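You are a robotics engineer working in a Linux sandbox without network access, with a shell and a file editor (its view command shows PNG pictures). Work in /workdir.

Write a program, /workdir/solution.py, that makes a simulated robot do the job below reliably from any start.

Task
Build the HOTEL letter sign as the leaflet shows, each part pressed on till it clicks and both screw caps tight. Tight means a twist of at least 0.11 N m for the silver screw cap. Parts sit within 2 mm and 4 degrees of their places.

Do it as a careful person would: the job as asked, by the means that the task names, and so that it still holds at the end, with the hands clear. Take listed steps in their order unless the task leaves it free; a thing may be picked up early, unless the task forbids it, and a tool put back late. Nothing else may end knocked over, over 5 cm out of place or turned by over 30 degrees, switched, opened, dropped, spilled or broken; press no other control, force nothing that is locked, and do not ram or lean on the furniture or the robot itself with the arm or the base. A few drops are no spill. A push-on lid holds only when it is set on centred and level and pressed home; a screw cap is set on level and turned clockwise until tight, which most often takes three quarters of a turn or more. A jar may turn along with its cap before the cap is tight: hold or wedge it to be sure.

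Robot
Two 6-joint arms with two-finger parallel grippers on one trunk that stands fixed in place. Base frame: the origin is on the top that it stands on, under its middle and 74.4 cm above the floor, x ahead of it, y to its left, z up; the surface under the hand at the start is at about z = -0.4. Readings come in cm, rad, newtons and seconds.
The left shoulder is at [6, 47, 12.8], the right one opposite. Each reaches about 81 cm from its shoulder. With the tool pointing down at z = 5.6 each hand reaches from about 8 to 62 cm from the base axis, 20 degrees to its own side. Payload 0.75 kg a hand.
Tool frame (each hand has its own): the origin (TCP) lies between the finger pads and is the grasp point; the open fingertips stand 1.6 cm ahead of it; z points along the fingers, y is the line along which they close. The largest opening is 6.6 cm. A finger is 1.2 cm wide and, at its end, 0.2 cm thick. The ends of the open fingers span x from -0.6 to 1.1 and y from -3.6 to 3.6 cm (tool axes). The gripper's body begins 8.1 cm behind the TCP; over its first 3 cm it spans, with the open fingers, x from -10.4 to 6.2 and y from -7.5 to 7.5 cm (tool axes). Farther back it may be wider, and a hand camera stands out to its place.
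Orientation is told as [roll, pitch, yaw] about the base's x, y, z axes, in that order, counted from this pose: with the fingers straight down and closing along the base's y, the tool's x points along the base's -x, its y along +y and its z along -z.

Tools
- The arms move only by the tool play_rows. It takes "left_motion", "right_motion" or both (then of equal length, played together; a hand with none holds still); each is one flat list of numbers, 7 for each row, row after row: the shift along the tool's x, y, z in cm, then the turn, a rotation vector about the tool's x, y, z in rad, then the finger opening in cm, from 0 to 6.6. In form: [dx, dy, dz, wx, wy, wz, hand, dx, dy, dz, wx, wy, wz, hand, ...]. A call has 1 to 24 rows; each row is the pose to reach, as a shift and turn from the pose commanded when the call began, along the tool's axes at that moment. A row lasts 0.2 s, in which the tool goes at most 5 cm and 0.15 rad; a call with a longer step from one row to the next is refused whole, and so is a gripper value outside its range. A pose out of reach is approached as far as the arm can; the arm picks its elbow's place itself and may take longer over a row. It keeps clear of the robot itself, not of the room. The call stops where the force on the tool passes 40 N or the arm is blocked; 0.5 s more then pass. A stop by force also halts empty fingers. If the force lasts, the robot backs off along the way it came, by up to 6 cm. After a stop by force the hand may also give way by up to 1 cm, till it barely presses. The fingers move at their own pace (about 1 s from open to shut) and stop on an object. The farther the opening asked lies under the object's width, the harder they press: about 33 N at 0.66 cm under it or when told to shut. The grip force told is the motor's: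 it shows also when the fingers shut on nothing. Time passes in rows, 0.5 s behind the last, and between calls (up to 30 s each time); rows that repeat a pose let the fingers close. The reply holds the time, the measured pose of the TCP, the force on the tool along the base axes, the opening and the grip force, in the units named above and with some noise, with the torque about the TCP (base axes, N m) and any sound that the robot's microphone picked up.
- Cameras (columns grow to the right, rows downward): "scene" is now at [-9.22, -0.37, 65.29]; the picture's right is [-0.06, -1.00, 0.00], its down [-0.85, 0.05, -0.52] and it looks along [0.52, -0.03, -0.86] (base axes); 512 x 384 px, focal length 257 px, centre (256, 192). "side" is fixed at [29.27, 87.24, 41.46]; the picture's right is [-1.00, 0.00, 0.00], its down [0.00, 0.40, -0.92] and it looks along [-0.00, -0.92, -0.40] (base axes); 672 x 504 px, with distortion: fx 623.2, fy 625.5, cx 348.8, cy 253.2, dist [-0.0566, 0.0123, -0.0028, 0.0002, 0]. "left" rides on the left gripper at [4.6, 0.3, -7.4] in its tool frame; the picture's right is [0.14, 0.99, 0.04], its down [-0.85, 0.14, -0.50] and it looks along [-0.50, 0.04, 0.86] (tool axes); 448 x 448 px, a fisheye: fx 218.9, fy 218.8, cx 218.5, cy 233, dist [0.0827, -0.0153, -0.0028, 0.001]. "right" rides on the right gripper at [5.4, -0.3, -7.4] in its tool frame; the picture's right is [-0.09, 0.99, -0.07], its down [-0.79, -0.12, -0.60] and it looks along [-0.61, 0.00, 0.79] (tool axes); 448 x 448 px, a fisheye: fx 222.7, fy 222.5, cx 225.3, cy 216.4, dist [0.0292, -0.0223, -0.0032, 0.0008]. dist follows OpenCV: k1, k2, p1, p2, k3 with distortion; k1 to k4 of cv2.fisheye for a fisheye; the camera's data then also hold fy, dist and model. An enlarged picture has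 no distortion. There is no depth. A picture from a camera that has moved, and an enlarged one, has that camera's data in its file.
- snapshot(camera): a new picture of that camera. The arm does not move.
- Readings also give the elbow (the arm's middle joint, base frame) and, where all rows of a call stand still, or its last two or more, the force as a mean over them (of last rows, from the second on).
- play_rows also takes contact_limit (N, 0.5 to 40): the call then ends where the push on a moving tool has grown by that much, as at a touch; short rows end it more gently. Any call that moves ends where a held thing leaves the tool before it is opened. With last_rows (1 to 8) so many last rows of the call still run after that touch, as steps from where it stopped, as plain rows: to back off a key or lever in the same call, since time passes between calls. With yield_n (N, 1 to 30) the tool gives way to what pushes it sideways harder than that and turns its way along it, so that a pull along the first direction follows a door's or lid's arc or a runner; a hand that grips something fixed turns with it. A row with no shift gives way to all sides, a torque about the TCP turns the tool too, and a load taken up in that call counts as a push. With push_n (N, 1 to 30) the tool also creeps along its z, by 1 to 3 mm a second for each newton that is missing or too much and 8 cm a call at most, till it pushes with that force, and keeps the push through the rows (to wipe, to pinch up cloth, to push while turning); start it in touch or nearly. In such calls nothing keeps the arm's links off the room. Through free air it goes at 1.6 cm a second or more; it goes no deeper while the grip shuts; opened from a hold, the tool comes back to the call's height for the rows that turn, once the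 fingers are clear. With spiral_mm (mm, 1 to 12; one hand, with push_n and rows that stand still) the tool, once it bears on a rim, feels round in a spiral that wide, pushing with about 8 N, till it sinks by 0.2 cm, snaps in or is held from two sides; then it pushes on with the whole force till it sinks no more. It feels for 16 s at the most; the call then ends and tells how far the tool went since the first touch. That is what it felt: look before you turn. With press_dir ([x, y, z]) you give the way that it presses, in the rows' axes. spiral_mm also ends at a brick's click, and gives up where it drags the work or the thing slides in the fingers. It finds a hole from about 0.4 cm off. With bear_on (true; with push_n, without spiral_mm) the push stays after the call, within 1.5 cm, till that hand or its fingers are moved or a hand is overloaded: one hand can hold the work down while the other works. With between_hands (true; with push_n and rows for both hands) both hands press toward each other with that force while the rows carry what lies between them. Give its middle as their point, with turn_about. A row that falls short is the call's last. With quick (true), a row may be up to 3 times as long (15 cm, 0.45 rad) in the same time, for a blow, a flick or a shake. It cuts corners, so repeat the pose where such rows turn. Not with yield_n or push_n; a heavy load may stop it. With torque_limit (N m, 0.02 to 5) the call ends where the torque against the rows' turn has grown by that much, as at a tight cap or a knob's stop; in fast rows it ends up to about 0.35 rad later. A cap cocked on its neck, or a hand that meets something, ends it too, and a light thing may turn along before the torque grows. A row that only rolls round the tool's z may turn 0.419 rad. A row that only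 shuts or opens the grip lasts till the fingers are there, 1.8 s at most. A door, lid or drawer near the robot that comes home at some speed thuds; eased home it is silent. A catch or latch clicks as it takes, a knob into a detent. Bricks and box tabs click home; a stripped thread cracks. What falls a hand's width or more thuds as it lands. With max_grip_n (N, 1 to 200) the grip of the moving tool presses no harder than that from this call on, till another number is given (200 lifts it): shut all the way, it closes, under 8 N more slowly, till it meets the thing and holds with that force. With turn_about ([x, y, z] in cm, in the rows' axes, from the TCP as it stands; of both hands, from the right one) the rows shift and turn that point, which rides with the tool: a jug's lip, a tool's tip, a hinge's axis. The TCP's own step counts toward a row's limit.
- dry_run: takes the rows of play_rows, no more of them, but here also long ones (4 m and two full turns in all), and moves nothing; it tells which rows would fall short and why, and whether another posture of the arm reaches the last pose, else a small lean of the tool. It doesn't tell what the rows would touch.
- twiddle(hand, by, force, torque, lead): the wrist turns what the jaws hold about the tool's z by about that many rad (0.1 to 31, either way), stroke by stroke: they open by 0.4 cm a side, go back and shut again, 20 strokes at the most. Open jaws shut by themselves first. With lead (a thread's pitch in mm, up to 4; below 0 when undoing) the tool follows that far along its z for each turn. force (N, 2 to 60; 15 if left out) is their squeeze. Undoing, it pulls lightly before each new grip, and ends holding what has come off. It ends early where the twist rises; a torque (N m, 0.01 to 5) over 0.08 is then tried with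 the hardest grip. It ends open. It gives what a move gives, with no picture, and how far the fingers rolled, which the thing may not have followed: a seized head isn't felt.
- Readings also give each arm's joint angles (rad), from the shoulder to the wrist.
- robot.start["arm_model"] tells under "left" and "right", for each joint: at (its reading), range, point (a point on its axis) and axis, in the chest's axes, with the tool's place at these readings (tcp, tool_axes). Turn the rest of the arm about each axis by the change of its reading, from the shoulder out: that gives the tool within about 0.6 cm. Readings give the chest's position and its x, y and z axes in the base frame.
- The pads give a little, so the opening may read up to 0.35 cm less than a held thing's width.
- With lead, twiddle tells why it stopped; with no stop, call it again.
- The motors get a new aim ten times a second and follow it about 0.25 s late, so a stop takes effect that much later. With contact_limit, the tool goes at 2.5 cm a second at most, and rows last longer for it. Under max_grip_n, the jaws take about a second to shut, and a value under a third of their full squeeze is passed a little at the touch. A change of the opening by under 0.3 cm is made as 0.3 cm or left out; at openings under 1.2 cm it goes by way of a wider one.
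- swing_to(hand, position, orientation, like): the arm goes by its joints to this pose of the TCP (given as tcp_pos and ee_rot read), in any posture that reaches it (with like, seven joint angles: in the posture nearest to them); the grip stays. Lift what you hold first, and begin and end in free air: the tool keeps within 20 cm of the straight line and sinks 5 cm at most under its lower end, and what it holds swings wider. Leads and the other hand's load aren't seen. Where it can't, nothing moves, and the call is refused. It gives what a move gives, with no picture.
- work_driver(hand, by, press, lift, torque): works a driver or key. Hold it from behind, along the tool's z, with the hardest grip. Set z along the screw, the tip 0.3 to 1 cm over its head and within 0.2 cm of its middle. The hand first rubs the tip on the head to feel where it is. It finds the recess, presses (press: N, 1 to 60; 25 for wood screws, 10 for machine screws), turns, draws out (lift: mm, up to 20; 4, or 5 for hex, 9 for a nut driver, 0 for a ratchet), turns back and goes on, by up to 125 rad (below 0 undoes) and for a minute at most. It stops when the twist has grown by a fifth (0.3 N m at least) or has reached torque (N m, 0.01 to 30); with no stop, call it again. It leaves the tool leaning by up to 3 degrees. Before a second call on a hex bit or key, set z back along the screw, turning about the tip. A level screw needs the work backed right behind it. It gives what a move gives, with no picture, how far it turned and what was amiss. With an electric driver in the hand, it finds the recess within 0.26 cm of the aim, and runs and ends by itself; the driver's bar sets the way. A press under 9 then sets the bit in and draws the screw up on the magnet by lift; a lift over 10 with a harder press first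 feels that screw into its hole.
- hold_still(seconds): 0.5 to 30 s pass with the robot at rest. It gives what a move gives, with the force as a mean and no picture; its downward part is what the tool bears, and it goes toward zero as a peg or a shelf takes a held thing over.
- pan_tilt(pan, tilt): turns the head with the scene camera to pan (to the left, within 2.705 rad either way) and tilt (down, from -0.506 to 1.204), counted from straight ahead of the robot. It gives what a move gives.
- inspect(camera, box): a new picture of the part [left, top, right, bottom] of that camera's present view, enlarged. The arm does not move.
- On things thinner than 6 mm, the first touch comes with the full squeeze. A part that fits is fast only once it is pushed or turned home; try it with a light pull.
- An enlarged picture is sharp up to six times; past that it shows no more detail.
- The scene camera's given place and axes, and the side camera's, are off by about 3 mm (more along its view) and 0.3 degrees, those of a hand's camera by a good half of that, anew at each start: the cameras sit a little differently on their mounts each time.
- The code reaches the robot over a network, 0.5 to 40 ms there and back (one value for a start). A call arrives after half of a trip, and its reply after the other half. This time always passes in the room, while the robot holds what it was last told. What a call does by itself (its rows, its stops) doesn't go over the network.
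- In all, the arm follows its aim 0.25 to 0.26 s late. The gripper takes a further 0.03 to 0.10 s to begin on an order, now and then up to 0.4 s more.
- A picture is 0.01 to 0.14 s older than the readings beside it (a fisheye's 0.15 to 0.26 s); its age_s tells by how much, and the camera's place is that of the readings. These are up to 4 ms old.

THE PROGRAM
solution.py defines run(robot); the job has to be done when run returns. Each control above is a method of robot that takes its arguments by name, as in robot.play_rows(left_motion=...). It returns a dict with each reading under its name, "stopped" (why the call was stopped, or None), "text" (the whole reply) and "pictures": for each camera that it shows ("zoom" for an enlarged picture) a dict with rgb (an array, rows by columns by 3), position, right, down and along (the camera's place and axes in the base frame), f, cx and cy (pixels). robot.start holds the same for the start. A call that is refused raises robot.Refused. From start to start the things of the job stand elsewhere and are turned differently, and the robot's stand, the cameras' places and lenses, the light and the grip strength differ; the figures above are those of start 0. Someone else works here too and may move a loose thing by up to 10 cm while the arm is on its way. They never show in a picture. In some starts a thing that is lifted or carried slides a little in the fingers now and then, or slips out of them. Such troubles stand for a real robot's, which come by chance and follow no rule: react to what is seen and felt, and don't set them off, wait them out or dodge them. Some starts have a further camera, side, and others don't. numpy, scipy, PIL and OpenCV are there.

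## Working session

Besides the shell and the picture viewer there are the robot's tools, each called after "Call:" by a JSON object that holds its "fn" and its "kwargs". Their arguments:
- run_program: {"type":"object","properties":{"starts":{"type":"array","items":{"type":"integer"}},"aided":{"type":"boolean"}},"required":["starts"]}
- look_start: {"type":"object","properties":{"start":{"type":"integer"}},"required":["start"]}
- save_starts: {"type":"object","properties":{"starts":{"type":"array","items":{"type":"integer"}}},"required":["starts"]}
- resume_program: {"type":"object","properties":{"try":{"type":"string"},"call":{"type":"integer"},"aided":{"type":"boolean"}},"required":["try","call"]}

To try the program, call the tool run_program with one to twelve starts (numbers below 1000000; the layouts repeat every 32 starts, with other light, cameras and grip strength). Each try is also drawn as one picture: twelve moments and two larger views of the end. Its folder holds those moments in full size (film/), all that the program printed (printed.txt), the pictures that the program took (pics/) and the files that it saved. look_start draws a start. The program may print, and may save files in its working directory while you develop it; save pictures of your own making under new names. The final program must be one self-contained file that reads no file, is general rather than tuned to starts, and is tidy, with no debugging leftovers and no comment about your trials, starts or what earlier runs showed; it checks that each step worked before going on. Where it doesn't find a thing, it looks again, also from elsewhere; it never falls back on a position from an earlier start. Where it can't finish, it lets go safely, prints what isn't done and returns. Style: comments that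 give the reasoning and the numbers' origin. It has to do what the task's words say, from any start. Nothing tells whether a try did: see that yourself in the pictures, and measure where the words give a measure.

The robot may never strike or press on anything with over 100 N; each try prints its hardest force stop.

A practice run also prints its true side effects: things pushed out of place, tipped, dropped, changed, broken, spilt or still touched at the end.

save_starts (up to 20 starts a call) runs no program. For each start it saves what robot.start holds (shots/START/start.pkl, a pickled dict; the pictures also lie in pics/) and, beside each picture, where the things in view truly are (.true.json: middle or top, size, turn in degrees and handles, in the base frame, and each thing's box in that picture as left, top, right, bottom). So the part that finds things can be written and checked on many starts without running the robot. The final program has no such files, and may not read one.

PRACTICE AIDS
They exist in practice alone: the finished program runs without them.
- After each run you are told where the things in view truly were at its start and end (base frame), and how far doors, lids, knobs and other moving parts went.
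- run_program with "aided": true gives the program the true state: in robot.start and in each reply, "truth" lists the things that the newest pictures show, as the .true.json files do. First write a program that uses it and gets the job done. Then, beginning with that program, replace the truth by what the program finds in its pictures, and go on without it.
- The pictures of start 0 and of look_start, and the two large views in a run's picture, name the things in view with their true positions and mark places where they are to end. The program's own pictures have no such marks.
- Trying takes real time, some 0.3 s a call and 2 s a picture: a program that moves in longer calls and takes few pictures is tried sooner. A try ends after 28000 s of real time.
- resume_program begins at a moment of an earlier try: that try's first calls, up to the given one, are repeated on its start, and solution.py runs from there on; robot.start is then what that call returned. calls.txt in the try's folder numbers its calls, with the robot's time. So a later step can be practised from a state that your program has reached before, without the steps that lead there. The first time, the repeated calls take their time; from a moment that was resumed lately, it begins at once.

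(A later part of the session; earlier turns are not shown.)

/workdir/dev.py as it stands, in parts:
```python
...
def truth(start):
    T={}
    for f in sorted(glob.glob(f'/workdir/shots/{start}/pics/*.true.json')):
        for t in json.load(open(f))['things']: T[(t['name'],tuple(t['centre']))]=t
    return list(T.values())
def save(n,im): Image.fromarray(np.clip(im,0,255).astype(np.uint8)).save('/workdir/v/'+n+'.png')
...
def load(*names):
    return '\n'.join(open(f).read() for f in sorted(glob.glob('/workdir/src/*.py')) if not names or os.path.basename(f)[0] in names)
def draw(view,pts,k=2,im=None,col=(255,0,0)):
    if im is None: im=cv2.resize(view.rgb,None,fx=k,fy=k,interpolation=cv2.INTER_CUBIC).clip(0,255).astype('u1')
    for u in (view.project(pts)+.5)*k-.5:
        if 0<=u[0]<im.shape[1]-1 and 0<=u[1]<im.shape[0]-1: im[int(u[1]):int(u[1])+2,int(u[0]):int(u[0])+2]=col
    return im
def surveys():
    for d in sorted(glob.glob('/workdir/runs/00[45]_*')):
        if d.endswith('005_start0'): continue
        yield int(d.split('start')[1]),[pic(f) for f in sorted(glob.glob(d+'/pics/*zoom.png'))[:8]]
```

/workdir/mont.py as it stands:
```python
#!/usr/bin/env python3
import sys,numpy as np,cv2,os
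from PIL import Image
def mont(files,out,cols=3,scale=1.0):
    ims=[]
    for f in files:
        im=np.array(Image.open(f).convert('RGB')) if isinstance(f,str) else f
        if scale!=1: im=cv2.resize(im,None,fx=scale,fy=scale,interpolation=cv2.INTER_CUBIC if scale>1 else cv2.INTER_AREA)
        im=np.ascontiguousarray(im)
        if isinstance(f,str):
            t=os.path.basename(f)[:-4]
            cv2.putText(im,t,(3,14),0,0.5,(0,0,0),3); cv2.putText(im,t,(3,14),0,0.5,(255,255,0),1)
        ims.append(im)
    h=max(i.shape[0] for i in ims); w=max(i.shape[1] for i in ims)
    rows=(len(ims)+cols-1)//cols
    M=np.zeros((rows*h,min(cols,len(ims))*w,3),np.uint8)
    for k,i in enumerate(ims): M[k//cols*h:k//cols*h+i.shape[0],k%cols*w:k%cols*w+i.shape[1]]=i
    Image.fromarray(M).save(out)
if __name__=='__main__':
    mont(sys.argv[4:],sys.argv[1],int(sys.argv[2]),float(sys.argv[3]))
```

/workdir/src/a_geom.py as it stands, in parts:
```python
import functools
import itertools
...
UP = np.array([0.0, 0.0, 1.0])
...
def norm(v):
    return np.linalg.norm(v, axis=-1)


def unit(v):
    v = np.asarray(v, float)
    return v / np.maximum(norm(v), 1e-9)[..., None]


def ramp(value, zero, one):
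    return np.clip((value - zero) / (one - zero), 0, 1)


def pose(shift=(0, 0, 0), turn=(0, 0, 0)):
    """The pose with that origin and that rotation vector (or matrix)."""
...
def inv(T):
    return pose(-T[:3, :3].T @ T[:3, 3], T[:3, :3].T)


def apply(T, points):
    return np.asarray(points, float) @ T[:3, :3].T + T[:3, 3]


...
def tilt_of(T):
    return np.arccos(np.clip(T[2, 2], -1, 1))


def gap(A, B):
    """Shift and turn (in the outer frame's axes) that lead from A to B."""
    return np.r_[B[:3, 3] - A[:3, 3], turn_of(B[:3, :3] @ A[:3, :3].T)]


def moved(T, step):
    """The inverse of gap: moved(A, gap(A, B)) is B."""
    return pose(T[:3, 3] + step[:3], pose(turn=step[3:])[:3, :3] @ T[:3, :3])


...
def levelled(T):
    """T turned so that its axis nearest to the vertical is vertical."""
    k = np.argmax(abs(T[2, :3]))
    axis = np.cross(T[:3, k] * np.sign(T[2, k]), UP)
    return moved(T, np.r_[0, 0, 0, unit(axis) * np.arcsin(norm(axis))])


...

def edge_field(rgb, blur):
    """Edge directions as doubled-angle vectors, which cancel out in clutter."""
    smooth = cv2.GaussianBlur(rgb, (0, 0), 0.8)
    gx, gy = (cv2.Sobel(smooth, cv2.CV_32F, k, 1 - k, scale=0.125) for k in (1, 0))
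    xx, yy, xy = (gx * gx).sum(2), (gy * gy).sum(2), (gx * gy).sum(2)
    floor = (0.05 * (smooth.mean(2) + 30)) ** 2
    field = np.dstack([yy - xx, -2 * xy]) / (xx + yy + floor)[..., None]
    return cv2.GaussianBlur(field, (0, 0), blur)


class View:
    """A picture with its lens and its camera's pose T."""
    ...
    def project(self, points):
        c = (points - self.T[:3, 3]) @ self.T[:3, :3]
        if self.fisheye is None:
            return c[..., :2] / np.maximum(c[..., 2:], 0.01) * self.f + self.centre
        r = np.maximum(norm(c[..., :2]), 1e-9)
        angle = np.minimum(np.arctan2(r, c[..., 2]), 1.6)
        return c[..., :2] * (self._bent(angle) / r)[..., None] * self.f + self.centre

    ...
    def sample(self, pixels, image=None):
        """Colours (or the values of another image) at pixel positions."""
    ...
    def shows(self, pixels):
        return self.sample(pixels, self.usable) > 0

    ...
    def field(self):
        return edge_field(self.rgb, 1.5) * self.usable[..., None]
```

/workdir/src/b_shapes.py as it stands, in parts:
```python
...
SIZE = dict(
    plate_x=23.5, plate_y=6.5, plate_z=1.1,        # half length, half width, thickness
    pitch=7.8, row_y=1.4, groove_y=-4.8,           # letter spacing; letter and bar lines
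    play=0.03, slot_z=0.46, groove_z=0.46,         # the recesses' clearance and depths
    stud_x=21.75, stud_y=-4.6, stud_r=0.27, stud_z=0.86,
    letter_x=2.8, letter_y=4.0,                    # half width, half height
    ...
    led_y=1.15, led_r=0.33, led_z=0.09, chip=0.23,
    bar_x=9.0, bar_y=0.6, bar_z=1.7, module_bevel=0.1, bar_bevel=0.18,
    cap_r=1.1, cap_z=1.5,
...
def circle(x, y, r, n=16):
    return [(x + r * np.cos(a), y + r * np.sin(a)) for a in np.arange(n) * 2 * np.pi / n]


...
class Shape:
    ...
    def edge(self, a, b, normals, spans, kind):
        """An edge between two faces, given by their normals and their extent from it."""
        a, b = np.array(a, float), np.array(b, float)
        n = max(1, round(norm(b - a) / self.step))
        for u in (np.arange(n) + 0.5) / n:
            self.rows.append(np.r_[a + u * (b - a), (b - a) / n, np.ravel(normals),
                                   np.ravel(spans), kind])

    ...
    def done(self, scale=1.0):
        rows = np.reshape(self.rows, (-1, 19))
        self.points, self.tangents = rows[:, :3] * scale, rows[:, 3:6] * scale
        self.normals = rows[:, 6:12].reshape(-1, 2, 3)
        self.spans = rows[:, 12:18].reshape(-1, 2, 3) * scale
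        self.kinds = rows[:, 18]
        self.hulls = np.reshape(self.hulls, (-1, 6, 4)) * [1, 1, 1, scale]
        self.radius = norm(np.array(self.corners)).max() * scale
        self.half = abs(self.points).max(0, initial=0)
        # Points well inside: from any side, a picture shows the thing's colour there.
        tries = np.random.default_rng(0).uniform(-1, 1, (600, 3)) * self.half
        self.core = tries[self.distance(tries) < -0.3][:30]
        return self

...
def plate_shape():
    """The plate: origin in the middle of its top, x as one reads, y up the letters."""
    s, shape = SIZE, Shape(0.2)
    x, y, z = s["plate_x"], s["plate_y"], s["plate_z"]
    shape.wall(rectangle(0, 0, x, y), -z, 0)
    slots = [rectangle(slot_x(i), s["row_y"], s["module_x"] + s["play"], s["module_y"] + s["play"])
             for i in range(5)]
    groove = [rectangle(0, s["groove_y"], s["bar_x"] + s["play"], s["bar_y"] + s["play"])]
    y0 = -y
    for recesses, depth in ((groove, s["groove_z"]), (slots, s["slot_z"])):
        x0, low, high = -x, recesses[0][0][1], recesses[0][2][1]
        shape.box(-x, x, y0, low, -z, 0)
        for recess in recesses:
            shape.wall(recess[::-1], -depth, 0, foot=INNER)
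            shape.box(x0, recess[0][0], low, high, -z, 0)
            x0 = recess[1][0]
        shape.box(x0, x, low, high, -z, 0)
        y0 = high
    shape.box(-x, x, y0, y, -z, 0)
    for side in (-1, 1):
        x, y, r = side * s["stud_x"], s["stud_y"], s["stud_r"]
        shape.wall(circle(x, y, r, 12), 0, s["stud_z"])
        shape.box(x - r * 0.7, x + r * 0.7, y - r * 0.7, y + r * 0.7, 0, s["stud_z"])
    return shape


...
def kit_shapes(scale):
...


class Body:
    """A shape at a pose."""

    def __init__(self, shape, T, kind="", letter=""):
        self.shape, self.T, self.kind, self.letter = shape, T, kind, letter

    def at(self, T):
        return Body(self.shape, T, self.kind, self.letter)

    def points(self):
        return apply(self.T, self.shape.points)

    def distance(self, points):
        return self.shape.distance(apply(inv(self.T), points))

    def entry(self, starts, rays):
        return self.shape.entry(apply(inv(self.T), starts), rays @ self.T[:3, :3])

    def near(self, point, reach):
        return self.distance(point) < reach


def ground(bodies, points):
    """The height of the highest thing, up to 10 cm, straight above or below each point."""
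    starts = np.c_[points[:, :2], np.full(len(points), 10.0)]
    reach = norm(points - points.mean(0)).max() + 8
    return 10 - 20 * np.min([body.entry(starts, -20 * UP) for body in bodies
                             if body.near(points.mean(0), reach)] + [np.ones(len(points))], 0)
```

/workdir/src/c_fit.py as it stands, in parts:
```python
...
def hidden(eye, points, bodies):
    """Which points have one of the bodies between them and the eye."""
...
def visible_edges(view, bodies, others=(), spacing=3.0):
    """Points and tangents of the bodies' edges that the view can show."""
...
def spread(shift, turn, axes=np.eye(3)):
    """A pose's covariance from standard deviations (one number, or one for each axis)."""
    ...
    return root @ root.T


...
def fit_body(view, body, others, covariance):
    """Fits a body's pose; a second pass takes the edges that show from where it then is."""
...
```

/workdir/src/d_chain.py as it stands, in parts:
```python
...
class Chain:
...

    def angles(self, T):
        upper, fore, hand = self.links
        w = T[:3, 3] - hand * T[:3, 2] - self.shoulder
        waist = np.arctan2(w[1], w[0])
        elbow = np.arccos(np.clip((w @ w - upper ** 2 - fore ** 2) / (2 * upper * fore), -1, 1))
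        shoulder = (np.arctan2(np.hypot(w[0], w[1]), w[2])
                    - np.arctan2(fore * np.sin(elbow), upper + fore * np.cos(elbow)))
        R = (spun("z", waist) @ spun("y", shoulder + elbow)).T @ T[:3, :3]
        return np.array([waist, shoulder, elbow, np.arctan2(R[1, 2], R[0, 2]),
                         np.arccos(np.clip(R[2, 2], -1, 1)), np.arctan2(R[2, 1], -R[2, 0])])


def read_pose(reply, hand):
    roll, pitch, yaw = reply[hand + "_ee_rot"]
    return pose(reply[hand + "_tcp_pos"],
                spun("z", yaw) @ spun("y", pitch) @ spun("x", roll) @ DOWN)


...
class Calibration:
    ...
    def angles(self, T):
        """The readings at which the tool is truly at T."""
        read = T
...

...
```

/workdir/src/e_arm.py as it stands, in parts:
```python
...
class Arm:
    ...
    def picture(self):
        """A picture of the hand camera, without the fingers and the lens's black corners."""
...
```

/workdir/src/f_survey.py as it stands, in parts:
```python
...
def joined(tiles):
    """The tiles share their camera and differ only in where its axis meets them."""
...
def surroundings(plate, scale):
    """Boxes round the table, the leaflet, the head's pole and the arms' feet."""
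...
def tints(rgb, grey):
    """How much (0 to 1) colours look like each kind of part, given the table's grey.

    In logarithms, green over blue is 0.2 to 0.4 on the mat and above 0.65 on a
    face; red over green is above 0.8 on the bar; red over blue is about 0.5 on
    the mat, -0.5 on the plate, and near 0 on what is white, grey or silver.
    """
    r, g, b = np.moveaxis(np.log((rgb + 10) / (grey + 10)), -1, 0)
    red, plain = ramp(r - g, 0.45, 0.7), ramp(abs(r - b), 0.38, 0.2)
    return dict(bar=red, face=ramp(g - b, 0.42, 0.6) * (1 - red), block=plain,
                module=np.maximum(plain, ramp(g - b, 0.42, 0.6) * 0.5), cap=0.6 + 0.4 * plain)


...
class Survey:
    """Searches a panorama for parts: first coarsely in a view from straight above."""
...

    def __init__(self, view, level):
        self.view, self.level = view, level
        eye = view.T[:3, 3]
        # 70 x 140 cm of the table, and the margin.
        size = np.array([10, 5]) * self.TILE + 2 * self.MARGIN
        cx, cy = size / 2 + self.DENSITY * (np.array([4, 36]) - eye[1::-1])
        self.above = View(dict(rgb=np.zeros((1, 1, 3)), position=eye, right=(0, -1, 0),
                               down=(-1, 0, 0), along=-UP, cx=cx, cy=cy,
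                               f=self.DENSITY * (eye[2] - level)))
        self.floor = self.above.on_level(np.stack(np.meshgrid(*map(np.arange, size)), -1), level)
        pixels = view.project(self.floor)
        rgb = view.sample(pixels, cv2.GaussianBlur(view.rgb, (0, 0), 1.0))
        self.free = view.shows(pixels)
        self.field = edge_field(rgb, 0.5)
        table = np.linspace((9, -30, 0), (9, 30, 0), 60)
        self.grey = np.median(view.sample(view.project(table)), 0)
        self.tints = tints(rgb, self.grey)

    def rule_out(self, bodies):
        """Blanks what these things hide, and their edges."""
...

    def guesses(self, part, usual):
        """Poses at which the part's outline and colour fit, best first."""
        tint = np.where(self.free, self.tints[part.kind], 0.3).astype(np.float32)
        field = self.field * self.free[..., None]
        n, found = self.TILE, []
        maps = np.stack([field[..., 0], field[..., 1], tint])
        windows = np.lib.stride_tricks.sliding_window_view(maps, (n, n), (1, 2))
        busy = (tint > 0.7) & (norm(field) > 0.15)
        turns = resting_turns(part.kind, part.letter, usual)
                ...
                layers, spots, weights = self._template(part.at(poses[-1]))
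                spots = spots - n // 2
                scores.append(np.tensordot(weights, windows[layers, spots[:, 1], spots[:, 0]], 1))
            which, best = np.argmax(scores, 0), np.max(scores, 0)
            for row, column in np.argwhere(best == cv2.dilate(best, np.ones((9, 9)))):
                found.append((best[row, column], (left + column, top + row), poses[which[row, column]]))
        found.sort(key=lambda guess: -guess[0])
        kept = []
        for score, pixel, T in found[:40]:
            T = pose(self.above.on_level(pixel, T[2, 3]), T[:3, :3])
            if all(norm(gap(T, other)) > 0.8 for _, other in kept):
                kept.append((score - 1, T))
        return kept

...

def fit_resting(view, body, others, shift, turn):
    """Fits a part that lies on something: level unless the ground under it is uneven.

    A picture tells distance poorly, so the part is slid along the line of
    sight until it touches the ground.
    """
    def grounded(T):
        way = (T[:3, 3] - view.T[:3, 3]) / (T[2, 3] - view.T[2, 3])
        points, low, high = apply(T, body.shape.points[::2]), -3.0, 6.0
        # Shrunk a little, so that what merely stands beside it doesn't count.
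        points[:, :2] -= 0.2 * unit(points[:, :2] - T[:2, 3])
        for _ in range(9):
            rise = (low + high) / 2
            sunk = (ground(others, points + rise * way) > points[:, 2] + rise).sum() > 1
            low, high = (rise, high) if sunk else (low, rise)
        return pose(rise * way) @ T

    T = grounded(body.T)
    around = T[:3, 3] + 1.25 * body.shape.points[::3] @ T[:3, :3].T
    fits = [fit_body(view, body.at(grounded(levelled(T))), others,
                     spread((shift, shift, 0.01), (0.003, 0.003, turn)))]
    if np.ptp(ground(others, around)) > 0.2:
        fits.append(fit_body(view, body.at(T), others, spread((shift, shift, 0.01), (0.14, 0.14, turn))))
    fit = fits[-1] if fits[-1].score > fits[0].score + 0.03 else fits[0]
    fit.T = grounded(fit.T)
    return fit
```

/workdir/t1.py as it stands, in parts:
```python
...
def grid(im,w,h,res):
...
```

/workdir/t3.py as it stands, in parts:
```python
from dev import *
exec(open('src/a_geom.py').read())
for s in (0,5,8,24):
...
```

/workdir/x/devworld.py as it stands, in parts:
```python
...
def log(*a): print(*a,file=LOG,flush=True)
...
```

View /workdir/v/a.png

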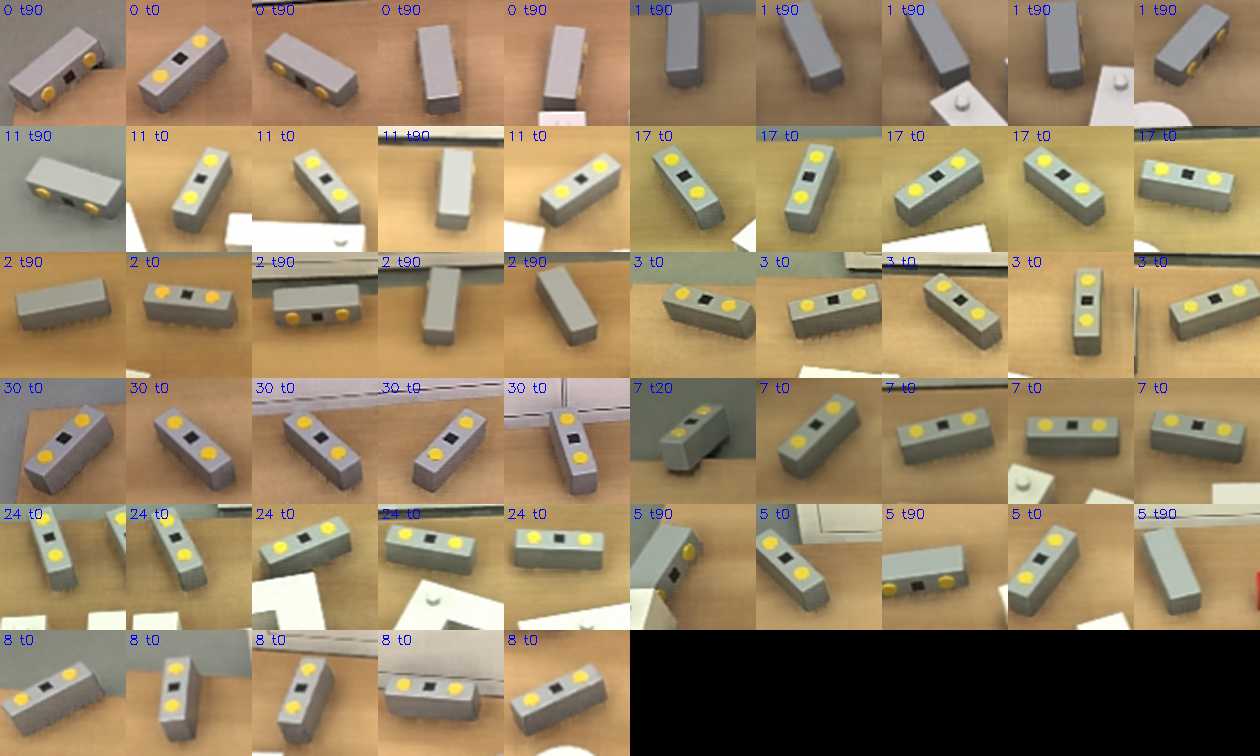

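```bash
cd /workdir && python3 - <<'E'
import re
def sub(f,a,b,n=1):
    s=open(f).read(); assert a in s,(f,a); open(f,'w').write(s.replace(a,b) if n==0 else s.replace(a,b,n))
f='src/b_shapes.py'
sub(f,"bar_x=9.0, bar_y=0.6,","bar_x=0.6, bar_y=9.0,")
sub(f,'''s["bar_x"] + s["play"], s["bar_y"] + s["play"]''','''s["bar_y"] + s["play"], s["bar_x"] + s["play"]''')
sub(f,'''        self.radius = norm(np.array(self.corners)).max() * scale
''','''        self.corners = np.array(self.corners) * scale
        self.radius = norm(self.corners).max()
''')
s=open(f).read(); s=s[:s.index('class Body:')]+'''class Body:
    """A shape at a pose."""

    def __init__(self, shape, T, kind="", letter=""):
        self.shape, self.T, self.kind, self.letter = shape, T, kind, letter
        # For a module's four long faces, from the top on: LEDs seen (1) or none (-1).
        self.leds = np.zeros(4)

    def at(self, T):
        twin = copy.copy(self)
        twin.T = T
        return twin

    def points(self):
        return apply(self.T, self.shape.points)

    def distance(self, points):
        return self.shape.distance(apply(inv(self.T), points))

    def entry(self, starts, rays):
        return self.shape.entry(apply(inv(self.T), starts), rays @ self.T[:3, :3])


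class Relief:
    """The height of the bench and of what stands on it, on a grid."""

    CELL, CORNER, CELLS = 0.125, np.array([-10, -70]), np.array([680, 1120])

    def __init__(self, heights, bodies):
        self.heights = np.array(np.broadcast_to(heights, self.CELLS), np.float32)
        self.widened = {0: self.heights}
        for body in bodies:
            xs, ys = self._cells(apply(body.T, body.shape.corners))
            for x in range(xs.min(), xs.max() + 1, 20):
                patch = np.s_[x:min(x + 20, xs.max() + 1), ys.min():ys.max() + 1]
                tops = 40 - 50 * body.entry(self.points(40, patch), -50 * UP)
                self.heights[patch] = np.maximum(self.heights[patch], tops)

    @classmethod
    def points(cls, z, patch=np.s_[:680, :1120]):
        x, y = np.mgrid[patch] * cls.CELL + cls.CORNER[:, None, None]
        return np.dstack([x, y, np.full_like(x, z)])

    def _cells(self, points):
        return tuple(np.clip(((points[..., k] - self.CORNER[k]) / self.CELL + 0.5).astype(int),
                             0, self.CELLS[k] - 1) for k in (0, 1))

    def under(self, points, margin=0):
        """The greatest height within the margin of each point."""
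        if margin not in self.widened:
            n = round(margin / self.CELL)
            disc = np.uint8(np.hypot(*np.mgrid[-n:n + 1, -n:n + 1]) < n + 0.3)
            self.widened[margin] = cv2.dilate(self.heights, disc)
        return self.widened[margin][self._cells(points)]

    def headroom(self, points, margin=0):
        """How far a set of points (or each of many sets) stays above it all."""
        return (points[..., 2] - self.under(points, margin)).min(-1)
'''
open(f,'w').write(s)
sub('src/a_geom.py','import functools','import copy\nimport functools')
sub('src/a_geom.py','''    return np.asarray(points, float) @ T[:3, :3].T + T[:3, 3]
''','''    if T.ndim == 2:
        return np.asarray(points, float) @ T[:3, :3].T + T[:3, 3]
    return points @ T[:, :3, :3].transpose(0, 2, 1) + T[:, None, :3, 3]
''')
f='src/d_chain.py'
s=open(f).read(); a=s.index('    def angles(self, T):'); b=s.index('def read_pose')
s=s[:a]+'''    def angles(self, T, least_bend=0.0):
        """The joint angles for a tool pose, or for each of many."""
        upper, fore, hand = self.links
        x, y, z = (T[..., :3, 3] - hand * T[..., :3, 2] - self.shoulder).T
        waist = np.arctan2(y, x)
        elbow = np.arccos(np.clip((x * x + y * y + z * z - upper ** 2 - fore ** 2)
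                                  / (2 * upper * fore), -1, np.cos(least_bend)))
        shoulder = (np.arctan2(np.hypot(x, y), z)
                    - np.arctan2(fore * np.sin(elbow), upper + fore * np.cos(elbow)))
        # The rows of the tool's rotation, taken into the forearm's axes.
        a, b, c = (T[..., k, :3].T for k in range(3))
        a, b = a * np.cos(waist) + b * np.sin(waist), b * np.cos(waist) - a * np.sin(waist)
        pitch = shoulder + elbow
        a, c = a * np.cos(pitch) - c * np.sin(pitch), c * np.cos(pitch) + a * np.sin(pitch)
        return np.array([waist, shoulder, elbow, np.arctan2(b[2], a[2]),
                         np.arccos(np.clip(c[2], -1, 1)), np.arctan2(c[1], -c[0])]).T


'''+s[b:]
open(f,'w').write(s)
f='src/f_survey.py'
s=open(f).read(); s=s[:s.index('\n\ndef fit_resting')]; open(f,'w').write(s)
sub(f,"ramp(abs(r - b), 0.38, 0.2)","ramp(np.maximum(abs(r - b), abs(r - g)), 0.38, 0.2)")
sub(f,'''            if all(norm(gap(T, other)) > 0.8 for _, other in kept):
                kept.append((score - 1, T))''','''            if all(norm(gap(T, other)) > 0.8 for other in kept):
                kept.append(T)''')
sub(f,"for score, pixel, T in found[:40]","for _, pixel, T in found[:40]")
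sub(f,"def __init__(self, view, level):","def __init__(self, view, level, grey):")
sub(f,'''        table = np.linspace((9, -30, 0), (9, 30, 0), 60)
        self.grey = np.median(view.sample(view.project(table)), 0)
        self.tints = tints(rgb, self.grey)
''','''        self.tints = tints(rgb, grey)
''')
E
cat > src/g_bench.py <<'E'


# --------------------------------------------------------------------------
# What is known about the bench
# --------------------------------------------------------------------------

KIT = ([("bar", "")] + [(kind, letter) for kind in ("block", "face") for letter in "EHOTL"]
       + [("module", "")] * 5 + [("cap", "")] * 2)  # in the order of search: least mistakable first


def rolled(T, quarters):
    """A module's or bar's pose, turned about its long axis."""
    return T @ pose(turn=(0, quarters * np.pi / 2, 0))


class Bench:
    """The plate, its surroundings, and the loose and the seated parts."""

    def __init__(self, view, plate, scale):
        self.scale, self.shapes = scale, kit_shapes(scale)
        self.plate = Body(self.shapes["plate", ""], plate, "plate")
        self.mat = Body(self.shapes["mat", ""], plate, "mat")
        self.room = surroundings(plate, scale)
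        self.loose, self.seated = [], []
        self.level = plate[2, 3] - SIZE["plate_z"] * scale
        self.grey = np.median(view.sample(view.project(np.linspace((9, -30, 0), (9, 30, 0), 60))), 0)
        self.floor = Relief(-9, [self.mat] + self.room).heights
        self.clutter = self.floor

    def sign(self):
        return [self.plate] + self.seated

    def things(self, but=None):
        return [body for body in self.sign() + self.loose if body is not but]

    def relief(self, but=None):
        return Relief(self.clutter, self.things(but))

    def missing(self):
        keys = list(KIT)
        for part in self.loose + self.seated:
            keys.remove((part.kind, part.letter))
        return keys

    def search(self, view):
        """Looks for the missing parts in a picture."""
        survey = Survey(view, self.level, self.grey)
        survey.rule_out(self.things() + [self.mat] + self.room)
        for usual, key in itertools.product((True, False), dict.fromkeys(KIT)):
            count = self.missing().count(key)
            if not count:
                continue
            part, others, found = Body(self.shapes[key], None, *key), self.things(), []
            ground = Relief(self.floor, others)
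            for T in survey.guesses(part, usual)[:3 * count + 3]:
                found.append(self.identify(view, part.at(T), others, ground, 0.25, 0.07))
                if len(apart(found, 0.8)) == count:
                    break
            new = apart(found, 0.55)[:count]
            self.loose += new
            if new:
                survey.rule_out(new)

    def identify(self, view, part, others, ground, shift, turn):
        """Fits a part near where it is thought to lie, and settles which way up it is.
        Gives the part as found and a score from 0 to 1."""
        def fitted(T):
            return fit_resting(view, part.at(T), others, ground, shift, turn)

        fit, leds = fitted(part.T), part.leds
        if part.kind == "bar":
            fit = max(fit, fitted(rolled(fit.T, 1)), key=lambda f: f.score)
        if part.kind == "module":
            leds = seen_leds(view, part.at(fit.T), others, self.scale)
            # Unless seen otherwise, the LEDs are not underneath: that way it would rock.
            quarters = np.argmax(leds - [0.3 * (rolled(fit.T, k)[2, 2] < -0.7) for k in range(4)])
            if quarters:
                fit, leds = fitted(rolled(fit.T, quarters)), np.roll(leds, -quarters)
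        part = part.at(fit.T)
        part.leds = leds
        core = apply(part.T, part.shape.core)
        pixels = view.project(core[~hidden(view.T[:3, 3], core, others)])
        tint = tints(view.sample(pixels[view.shows(pixels)]), self.grey)[part.kind]
        return part, fit.score * ramp(tint.sum() / (len(tint) + 1), 0.2, 0.6) * ramp(fit.count, 5, 20)


def apart(found, least):
    """Of (part, score) pairs, the good parts that don't overlap a better one, best first."""
    parts = []
    for part, score in sorted(found, key=lambda pair: -pair[1]):
        if score > least and all(other.distance(part.points()).min() > -0.2
                                 and norm(gap(other.T, part.T)[:3]) > 1 for other in parts):
            parts.append(part)
    return parts


def seen_leds(view, module, others, scale):
    """Updates what is known of a module's faces: LEDs are far yellower than its housing."""
    eye, leds = view.T[:3, 3], module.leds.copy()

    def yellowness(points):
        _, g, b = np.log(view.sample(view.project(points)) + 10).T
        return g - b

    housing = np.quantile(yellowness(apply(module.T, module.shape.core)), 0.3)
    spots = scale * np.array([(x, y, SIZE["module_z"] / 2 + 0.03) for side in (-1, 1)
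                              for x, y in circle(0, side * SIZE["led_y"], 0.2, 6)])
    for k in range(4):
        T = rolled(module.T, k)
        points = apply(T, spots)
        points = points[view.shows(view.project(points)) & ~hidden(eye, points, others)]
        if len(points) >= 4:
            yellow = ramp(np.quantile(yellowness(points), 0.8) - housing, 0.3, 0.55)
            # The LEDs stand out a little, so they may show on a face that is seen edge on.
            weight = ramp(T[:3, 2] @ unit(eye - T[:3, 3]), -0.05 - 0.2 * yellow, 0.3)
            leds[k] += weight * (2 * yellow - 1 - leds[k])
    return leds


def fit_resting(view, body, others, ground, shift, turn):
    """Fits a part that lies on something: level unless the ground under it is uneven.

    A picture tells distance poorly, so the part is slid along the line of
    sight until it touches the ground.
    """
    def grounded(T):
        way = (T[:3, 3] - view.T[:3, 3]) / (T[2, 3] - view.T[2, 3])
        points, rises = apply(T, body.shape.points[::2]), np.arange(-3, 6, 0.02)
        # Shrunk a little, so that what merely stands beside it doesn't count.
        points[:, :2] -= 0.2 * unit(points[:, :2] - T[:2, 3])
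        points = points + rises[:, None, None] * way
        free = (ground.under(points) > points[..., 2]).sum(1) <= 1
        return pose(rises[free.argmax()] * way) @ T

    T = grounded(body.T)
    around = T[:3, 3] + 1.25 * body.shape.points[::3] @ T[:3, :3].T
    fits = [fit_body(view, body.at(grounded(levelled(T))), others,
                     spread((shift, shift, 0.01), (0.003, 0.003, turn)))]
    if np.ptp(ground.under(around)) > 0.2:
        fits.append(fit_body(view, body.at(T), others, spread((shift, shift, 0.01), (0.14, 0.14, turn))))
    fit = fits[-1] if fits[-1].score > fits[0].score + 0.03 else fits[0]
    fit.T = grounded(fit.T)
    return fit
E
cat > t13.py <<'E'
from dev import *
import time,sys
exec(load(*'abcfg'))
P=pickle.load(open('plates.pkl','rb'))
crops=[]; _ap=apart; W={}
def apart(found,least):
    r=_ap(found,least)
    if least<.7:
        global line
        line+=' '+(found[0][0].letter or found[0][0].kind[:2])+' '.join('%d%s'%(sc*100,'' if p in r else '-') for p,sc in found if not p.letter or sc<.85)
    return r
for s,tiles in surveys():
    if sys.argv[1:] and str(s) not in sys.argv: continue
    v=joined(tiles); v.T,T,k=P[s]; t0=time.time(); line=''
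    b=Bench(v,T,k); b.search(v); TR=truth(s); bad=[]
    for p in b.loose:
        tr=[t for t in TR if p.kind in t['name'] and (not p.letter or f' {p.letter.lower()} ' in t['name'])]
        if tr:
            t=min(tr,key=lambda t:norm((p.T[:3,3]-t['centre'])[:2])); d=norm((p.T[:3,3]-t['centre'])[:2]); tl=np.degrees(tilt_of(p.T))
            if d>1.5 or abs(tl-t['tilt'])>3: bad.append((p.kind,p.letter,round(d,1),round(tl),t['tilt']))
        if p.kind=='cap' or p.kind=='module' and tilt_of(p.T)>.1:
            u=v.project(p.T[:3,3]).astype(int); w=View(dict(tiles[0],rgb=cv2.getRectSubPix(v.rgb,(61,61),u.astype(float)))); w.T=v.T; w.centre=v.centre-u+30; im=draw(w,visible_edges(w,[p],b.things(p),6)[0],2)
            if p.kind=='module': draw(w,apply(p.T,np.linspace((0,0,.8),(0,0,2),12)),2,im,(0,0,255))
            crops.append(im)
    print(s,round(time.time()-t0),line,bad,b.missing(),flush=True)
    save('s%d'%s,draw(v,visible_edges(v,b.things())[0],1))
mont(crops,'v/a.png',10)
E
export OMP_NUM_THREADS=1 OPENBLAS_NUM_THREADS=1; time python3 t13.py
```

```text
0 9  ba91 E H O T L E H O T L mo97 19- 85 92 48- 0- 0- 94 49- 94- 58 12- 0- 0- 0- 56 4- 0- ca82 25- 46- 18- 78 3- 1- 11- 2- [('module', '', np.float64(46.0), 90, 90)] []
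1 8  ba85 E H O T L E H O T L mo83 95 89 90 12- 92 ca72 81 29- 42- 16- 5- 22- 0- 46- [] []
11 9  ba88 E H O T L E H O T L mo90 55 94 54- 5- 97 0- 51- 86 51- 39- 0- 47- 0- 45- 0- 94 ca74 72 40- 44- 36- 4- 60 0- 4- [] []
17 9  ba91 E H O T L E H O T L mo92 13- 95 95 97 91 ca87 73 40- 21- 55 36- 32- 0- 50- [] []
2 9  ba90 E H O T L E H O T L mo92 96 92 97 0- 92 ca86 70 31- 22- 4- 3- 10- 16- 3- [] []
3 9  ba93 E H O T L E H O T L mo21- 16- 96 95 0- 9- 97 95 0- 96 ca75 72 53- 68 45- 46- 49- 26- 55 [] []
30 10  ba92 E H O T L E H O T L mo96 95 94 91 5- 0- 0- 0- 36- 46- 0- 96- 48- 8- 36- 53- 53- 93 ca90 79 29- 12- 18- 8- 2- 22- 9- [] []
7 10  ba88 E H O T L E H O T L mo93 94 94 95 0- 0- 4- 3- 0- 1- 4- 46- 0- 0- 0- 0- 62 39- ca87 33- 51- 23- 15- 0- 2- 19- 6- ca0- 20- 0- 0- 28- 10- [('module', '', np.float64(24.8), 99, 0)] [('cap', '')]
24 9  ba91 E H O T L E H O T L mo96 95 0- 59 65 54- 91 94 0- 0- 35- 0- 30- 48- 36- 29- 28- 26- ca70 71 33- 6- 3- 2- 5- 1- 15- [('module', '', np.float64(4.4), 90, 0)] []
5 9  ba89 E H O T L E H O T L mo95 87 23- 97 95 6- 0- 0- 0- 0- 45- 0- 36- 0- 55 0- 0- 0- ca82 82 [('module', '', np.float64(54.7), 90, 90)] []
8 10  ba74 60 30- 2- 0- 0- E H O T L E H O T L mo39- 16- 96 95 96 43- 47- 47- 96 56 50- 51- 0- 51- 46- 46- 13- 57 ca79 79 24- 45- 38- 47- 33- 40- 33- [('module', '', np.float64(61.1), 90, 0)] []
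real	1m49.283s
user	1m49.169s
sys	0m0.606s
```

View /workdir/v/a.png

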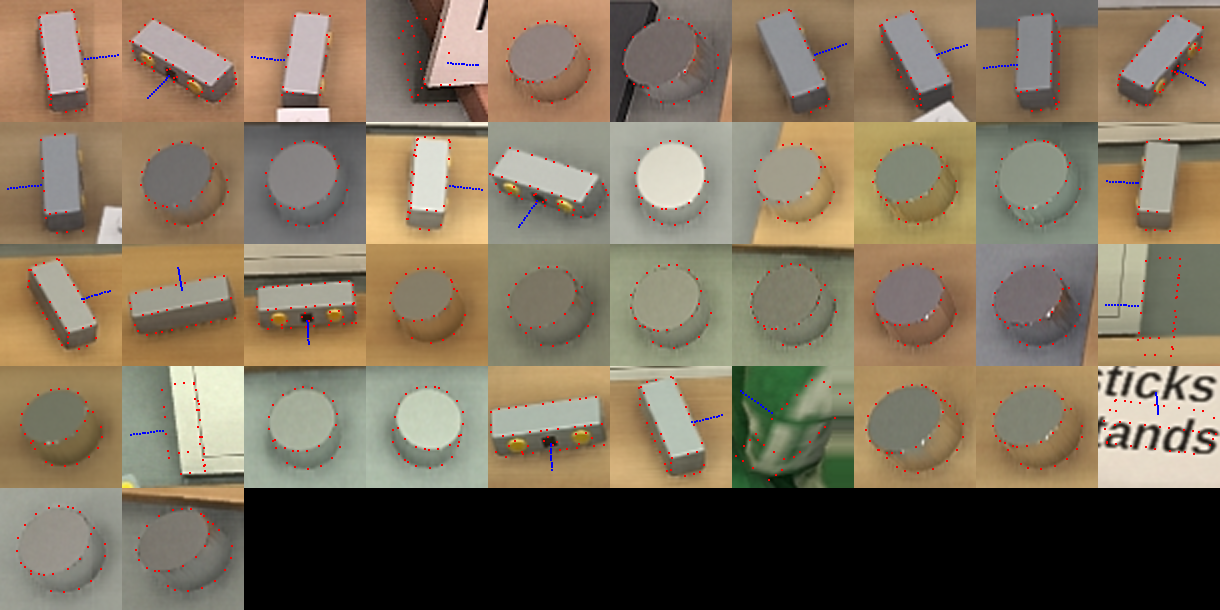

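```bash
cd /workdir && cat > t14.py <<'E'
from dev import *
exec(load(*'abcfg').replace('found[:40]','found[:400]'))
P=pickle.load(open('plates.pkl','rb')); crops=[]
for s,tiles in surveys():
    if s not in(0,7,24,5,8): continue
    v=joined(tiles); v.T,T,k=P[s]; b=Bench(v,T,k); KIT_=KIT; KIT=KIT[:11]; b.search(v); KIT=KIT_
    sv=Survey(v,b.level,b.grey); sv.rule_out(b.things()+[b.mat]+b.room); part=Body(b.shapes['module',''],None,'module'); G=sv.guesses(part,True); gr=Relief(b.floor,b.things())
    for t in truth(s):
        if 'module' in t['name']:
            r=[i for i,g in enumerate(G) if norm(g[:2,3]-t['centre'][:2])<1.5][:3]
            R=[b.identify(v,part.at(G[i]),b.things(),gr,.25,.07) for i in r]
            print(s,t['centre'],r,[round(x[1],2) for x in R])
            if not r or R[0][1]<.7 or r[0]>12:
                u=v.project(np.array(t['centre'])).astype(int); w=View(dict(tiles[0],rgb=cv2.getRectSubPix(v.rgb,(81,81),u.astype(float)))); w.T=v.T; w.centre=v.centre-u+40; crops.append(draw(w,visible_edges(w,[R[0][0] if R else b.plate],b.things(),4)[0],3))
    if s==7: save('b',np.hstack([norm(sv.field)*255*sv.free]))
mont(crops,'v/a.png',5)
E
python3 t14.py; python3 mont.py v/c.png 1 .6 v/s7.png
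```

```text
0 [46.6, 34.3, 1.0] [50] [np.float64(0.93)]
0 [42.9, 20.0, 1.1] [7, 9] [np.float64(0.95), np.float64(0.95)]
0 [44.8, 12.8, 1.0] [3] [np.float64(0.92)]
0 [44.3, 6.9, 1.0] [0] [np.float64(0.97)]
0 [45.4, -1.7, 1.0] [2] [np.float64(0.85)]
7 [53.5, 33.4, 1.2] [35] [np.float64(0.71)]
7 [48.6, 21.5, 1.4] [3] [np.float64(0.95)]
7 [49.9, 15.6, 1.4] [0] [np.float64(0.94)]
7 [49.5, 6.8, 1.4] [1] [np.float64(0.95)]
7 [47.6, 1.4, 1.4] [2] [np.float64(0.94)]
24 [51.0, 22.0, 0.6] [6] [np.float64(0.91)]
24 [51.1, 18.6, 0.6] [7] [np.float64(0.95)]
24 [49.0, 11.2, 0.6] [20] [np.float64(0.91)]
24 [51.7, 4.8, 0.6] [1] [np.float64(0.95)]
24 [51.1, -3.4, 0.6] [0] [np.float64(0.96)]
5 [41.1, 40.1, 1.0] [74] [np.float64(0.94)]
5 [50.9, 22.9, 1.1] [4] [np.float64(0.95)]
5 [45.4, 18.5, 1.0] [0] [np.float64(0.95)]
5 [48.8, 13.2, 1.1] [3] [np.float64(0.98)]
5 [51.1, -0.1, 1.0] [1] [np.float64(0.88)]
8 [58.2, 50.6, 1.6] [4] [np.float64(0.96)]
8 [56.0, 38.7, 1.6] [8] [np.float64(0.97)]
8 [54.3, 32.8, 1.6] [3] [np.float64(0.95)]
8 [55.4, 20.1, 1.6] [52] [np.float64(0.92)]
8 [50.2, 17.9, 1.6] [2, 236] [np.float64(0.96), np.float64(0.41)]
```

View /workdir/v/a.png

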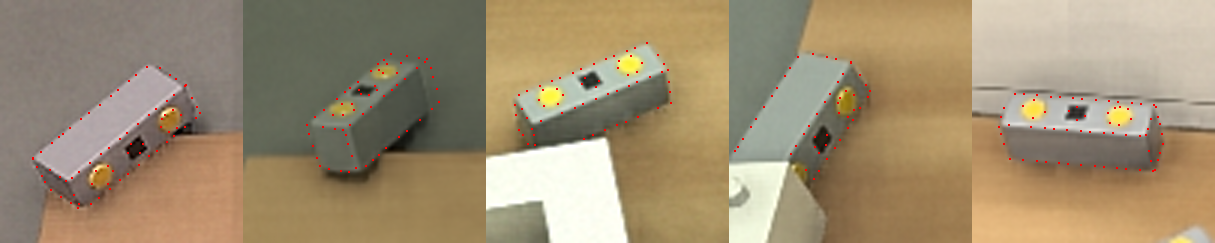

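View /workdir/v/c.png

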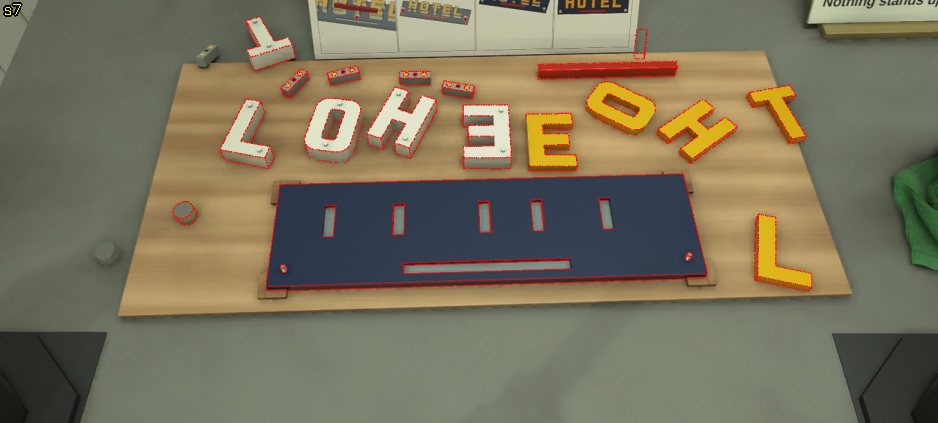

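```bash
cd /workdir && cat > ed.py <<'E'
def sub(f,a,b):
    f=[x for x in __import__('glob').glob('/workdir/src/*.py') if x.split('/')[-1][0]==f][0] if len(f)==1 else f
    s=open(f).read(); assert s.count(a)==1,(f,s.count(a),a); open(f,'w').write(s.replace(a,b))
def span(f,a,z,b):
    f=[x for x in __import__('glob').glob('/workdir/src/*.py') if x.split('/')[-1][0]==f][0] if len(f)==1 else f
    s=open(f).read(); assert s.count(a)==1,(f,s.count(a),a); i=s.index(a); j=s.index(z,i+1) if z else len(s); open(f,'w').write(s[:i]+b+s[j:])
E
python3 - <<'E'
from ed import *
span('g','def fit_resting',None,'''def fit_resting(view, body, others, ground, shift, turn):
    """Fits a part that lies on something, level or tipped over an edge.

    A picture tells distance poorly, so the part is slid along the line of
    sight until it touches the ground.
    """
    def outline(T):
        # Shrunk a little, so that what merely stands beside it doesn't count.
        arms = body.shape.points[::2] @ T[:3, :3].T
        return arms - 0.2 * unit(arms * [1, 1, 0])

    def grounded(T):
        ways = np.arange(-3, 6, 0.02)[:, None] * (T - view.T)[:3, 3] / (T - view.T)[2, 3]
        points = T[:3, 3] + outline(T) + ways[:, None]
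        return pose(ways[((ground.under(points) > points[..., 2]).sum(1) <= 1).argmax()]) @ T

    T = grounded(levelled(body.T))
    arms = outline(T)
    heights = ground.under(T[:3, 3] + arms)
    fit = fit_body(view, body.at(T), others, spread((shift, shift, 0.01), (0.003, 0.003, turn)))
    if np.ptp(heights) > 0.2:
        # It takes the slope that lets its centre of mass lie lowest; that is near its middle.
        slopes = np.mgrid[-0.6:0.61:0.03, -0.6:0.61:0.03].reshape(2, -1).T
        middle = (heights - arms[:, 2] - slopes @ arms[:, :2].T).max(1)
        for a, b in {tuple(slopes[np.argmin(middle + slopes @ arm[:2] * 0.3)]) for arm in arms[::9]}:
            if np.hypot(a, b) > 0.05:
                tipped = fit_body(view, body.at(grounded(moved(T, np.r_[0, 0, 0, b, -a, 0]))), others,
                                  spread((shift, shift, 0.01), (0.05, 0.05, turn)))
                tipped.score -= 0.02
                fit = max(fit, tipped, key=lambda f: f.score)
    fit.T = grounded(fit.T)
    return fit
''')
sub('a','def edge_field(rgb, blur):','def edge_field(rgb, blur, least_contrast):')
sub('a','(0.05 * (smooth','(least_contrast * (smooth')
sub('a','edge_field(self.rgb, 1.5)','edge_field(self.rgb, 1.5, 0.05)')
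sub('f','edge_field(rgb, 0.5)','edge_field(rgb, 0.5, 0.025)')
sub('f','found[:40]','found[:80]')
sub('f','''        self.tints = tints(rgb, grey)
''','''        self.tints = tints(rgb, grey)
        self.brightness = rgb.mean(2) / grey.mean()
''')
sub('f','''    def guesses(self''','''    def clutter(self, mat):
        """Where things lie that are too large for parts: over 3 cm wide and 90 cm2."""
        odd = (self.tints["block"] < 0.8) | (self.brightness > 1.35) | (norm(self.field) > 0.7)
        odd &= self.free & (mat.distance(self.floor) > 1)
        odd = cv2.morphologyEx(np.uint8(odd), cv2.MORPH_CLOSE, np.ones((3, 3)))
        odd = cv2.morphologyEx(odd, cv2.MORPH_OPEN, np.ones((3 * self.DENSITY,) * 2))
        labels = cv2.connectedComponents(odd)[1]
        odd &= (np.bincount(labels.ravel()) > 90 * self.DENSITY ** 2)[labels]
        return cv2.dilate(odd, np.ones((7, 7)))

    def guesses(self''')
span('g','        self.clutter = self.floor','    def sign','''        survey = Survey(view, self.level, self.grey)
        survey.rule_out([self.plate, self.mat] + self.room)
        self.cluttered = survey.above.sample(survey.above.project(Relief.points(self.level)),
                                             survey.clutter(self.mat))

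''')
sub('g','''        return Relief(self.clutter, self.things(but))''','''        """What a hand has to clear. Other people's things are taken to be 4 cm high."""
        return Relief(self.floor + 4 * self.cluttered, self.things(but))''')
sub('g','''        for usual, key in itertools''','''        survey.free &= Relief(self.cluttered, []).under(survey.floor) == 0
        for usual, key in itertools''')
sub('g','[:3 * count + 3]','[:40 if part.kind == "module" else 8]')
sub('g','apart(found, 0.55)','apart(found, 0.45 if part.kind == "cap" else 0.68)')
E
cat >> t13.py <<'E'
mont(CL,'v/b.png',4)
E
sed -i 's/W={}/CL=[]/; s/^    save(.s%d.%s,draw.*/&; CL.append((v.sample(v.project(Relief.points(0)[::-4,::-4]))*(1+b.cluttered[::-4,::-4,None]*[0,-.8,0])).astype("u1"))/' t13.py
export OMP_NUM_THREADS=1 OPENBLAS_NUM_THREADS=1; time python3 t13.py | sed 's/ E H O T L//g; s/ [0-3]\?[0-9]-//g'
```

```text
0 9  ba91 mo97 92 85 94 56- 59- 94- 57- 42- 60- 61- 54- 92 ca82 46 78 [] []
1 7  ba85 mo83 95 90 89 92 ca81 72 [] []
11 7  ba88 mo90 94 97 51- 51- 86 51- 94 ca73 72 40- 44- 60 [] []
17 8  ba91 mo92 95 95 97 91 ca87 73 [] []
2 8  ba90 mo92 96 92 53- 93 53- 52- 47- 54- 92 ca86 70 [] []
3 8  ba93 mo96 95 95 64- 50- 97 52- 96 ca72 75 40- 47 45 66 49 55 [] []
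30 9  ba92 mo96 94 56- 95 91 57- 96- 41- 61- 50- 93 ca90 79 [] []
7 8  ba89 mo93 94 94 95 43- 89 ca87 51 [] []
24 8  ba91 mo96 95 53- 59- 52- 91 65- 94 57- 48- 90 ca70 71 [] []
5 10  ba89 mo95 87 97 95 56- 51- 44- 47- 41- 49- 45- 41- ca82 82 mo4- [] [('module', '')]
8 10  ba74 60- mo96 41- 95 54- 96 43- 51- 48- 96 46- 46- 51- 59- 62- 49- 57- 48- 49- 56- 55- 46- 49- 48- 60- 50- ca79 79 47 59 44- 40- mo12- 42- 48- 47- 48- 45- 52- 46- 41- 54- 46- 48- 41- 60- 49- 42- [] [('module', '')]
real	1m38.745s
user	1m37.760s
sys	0m1.392s
```

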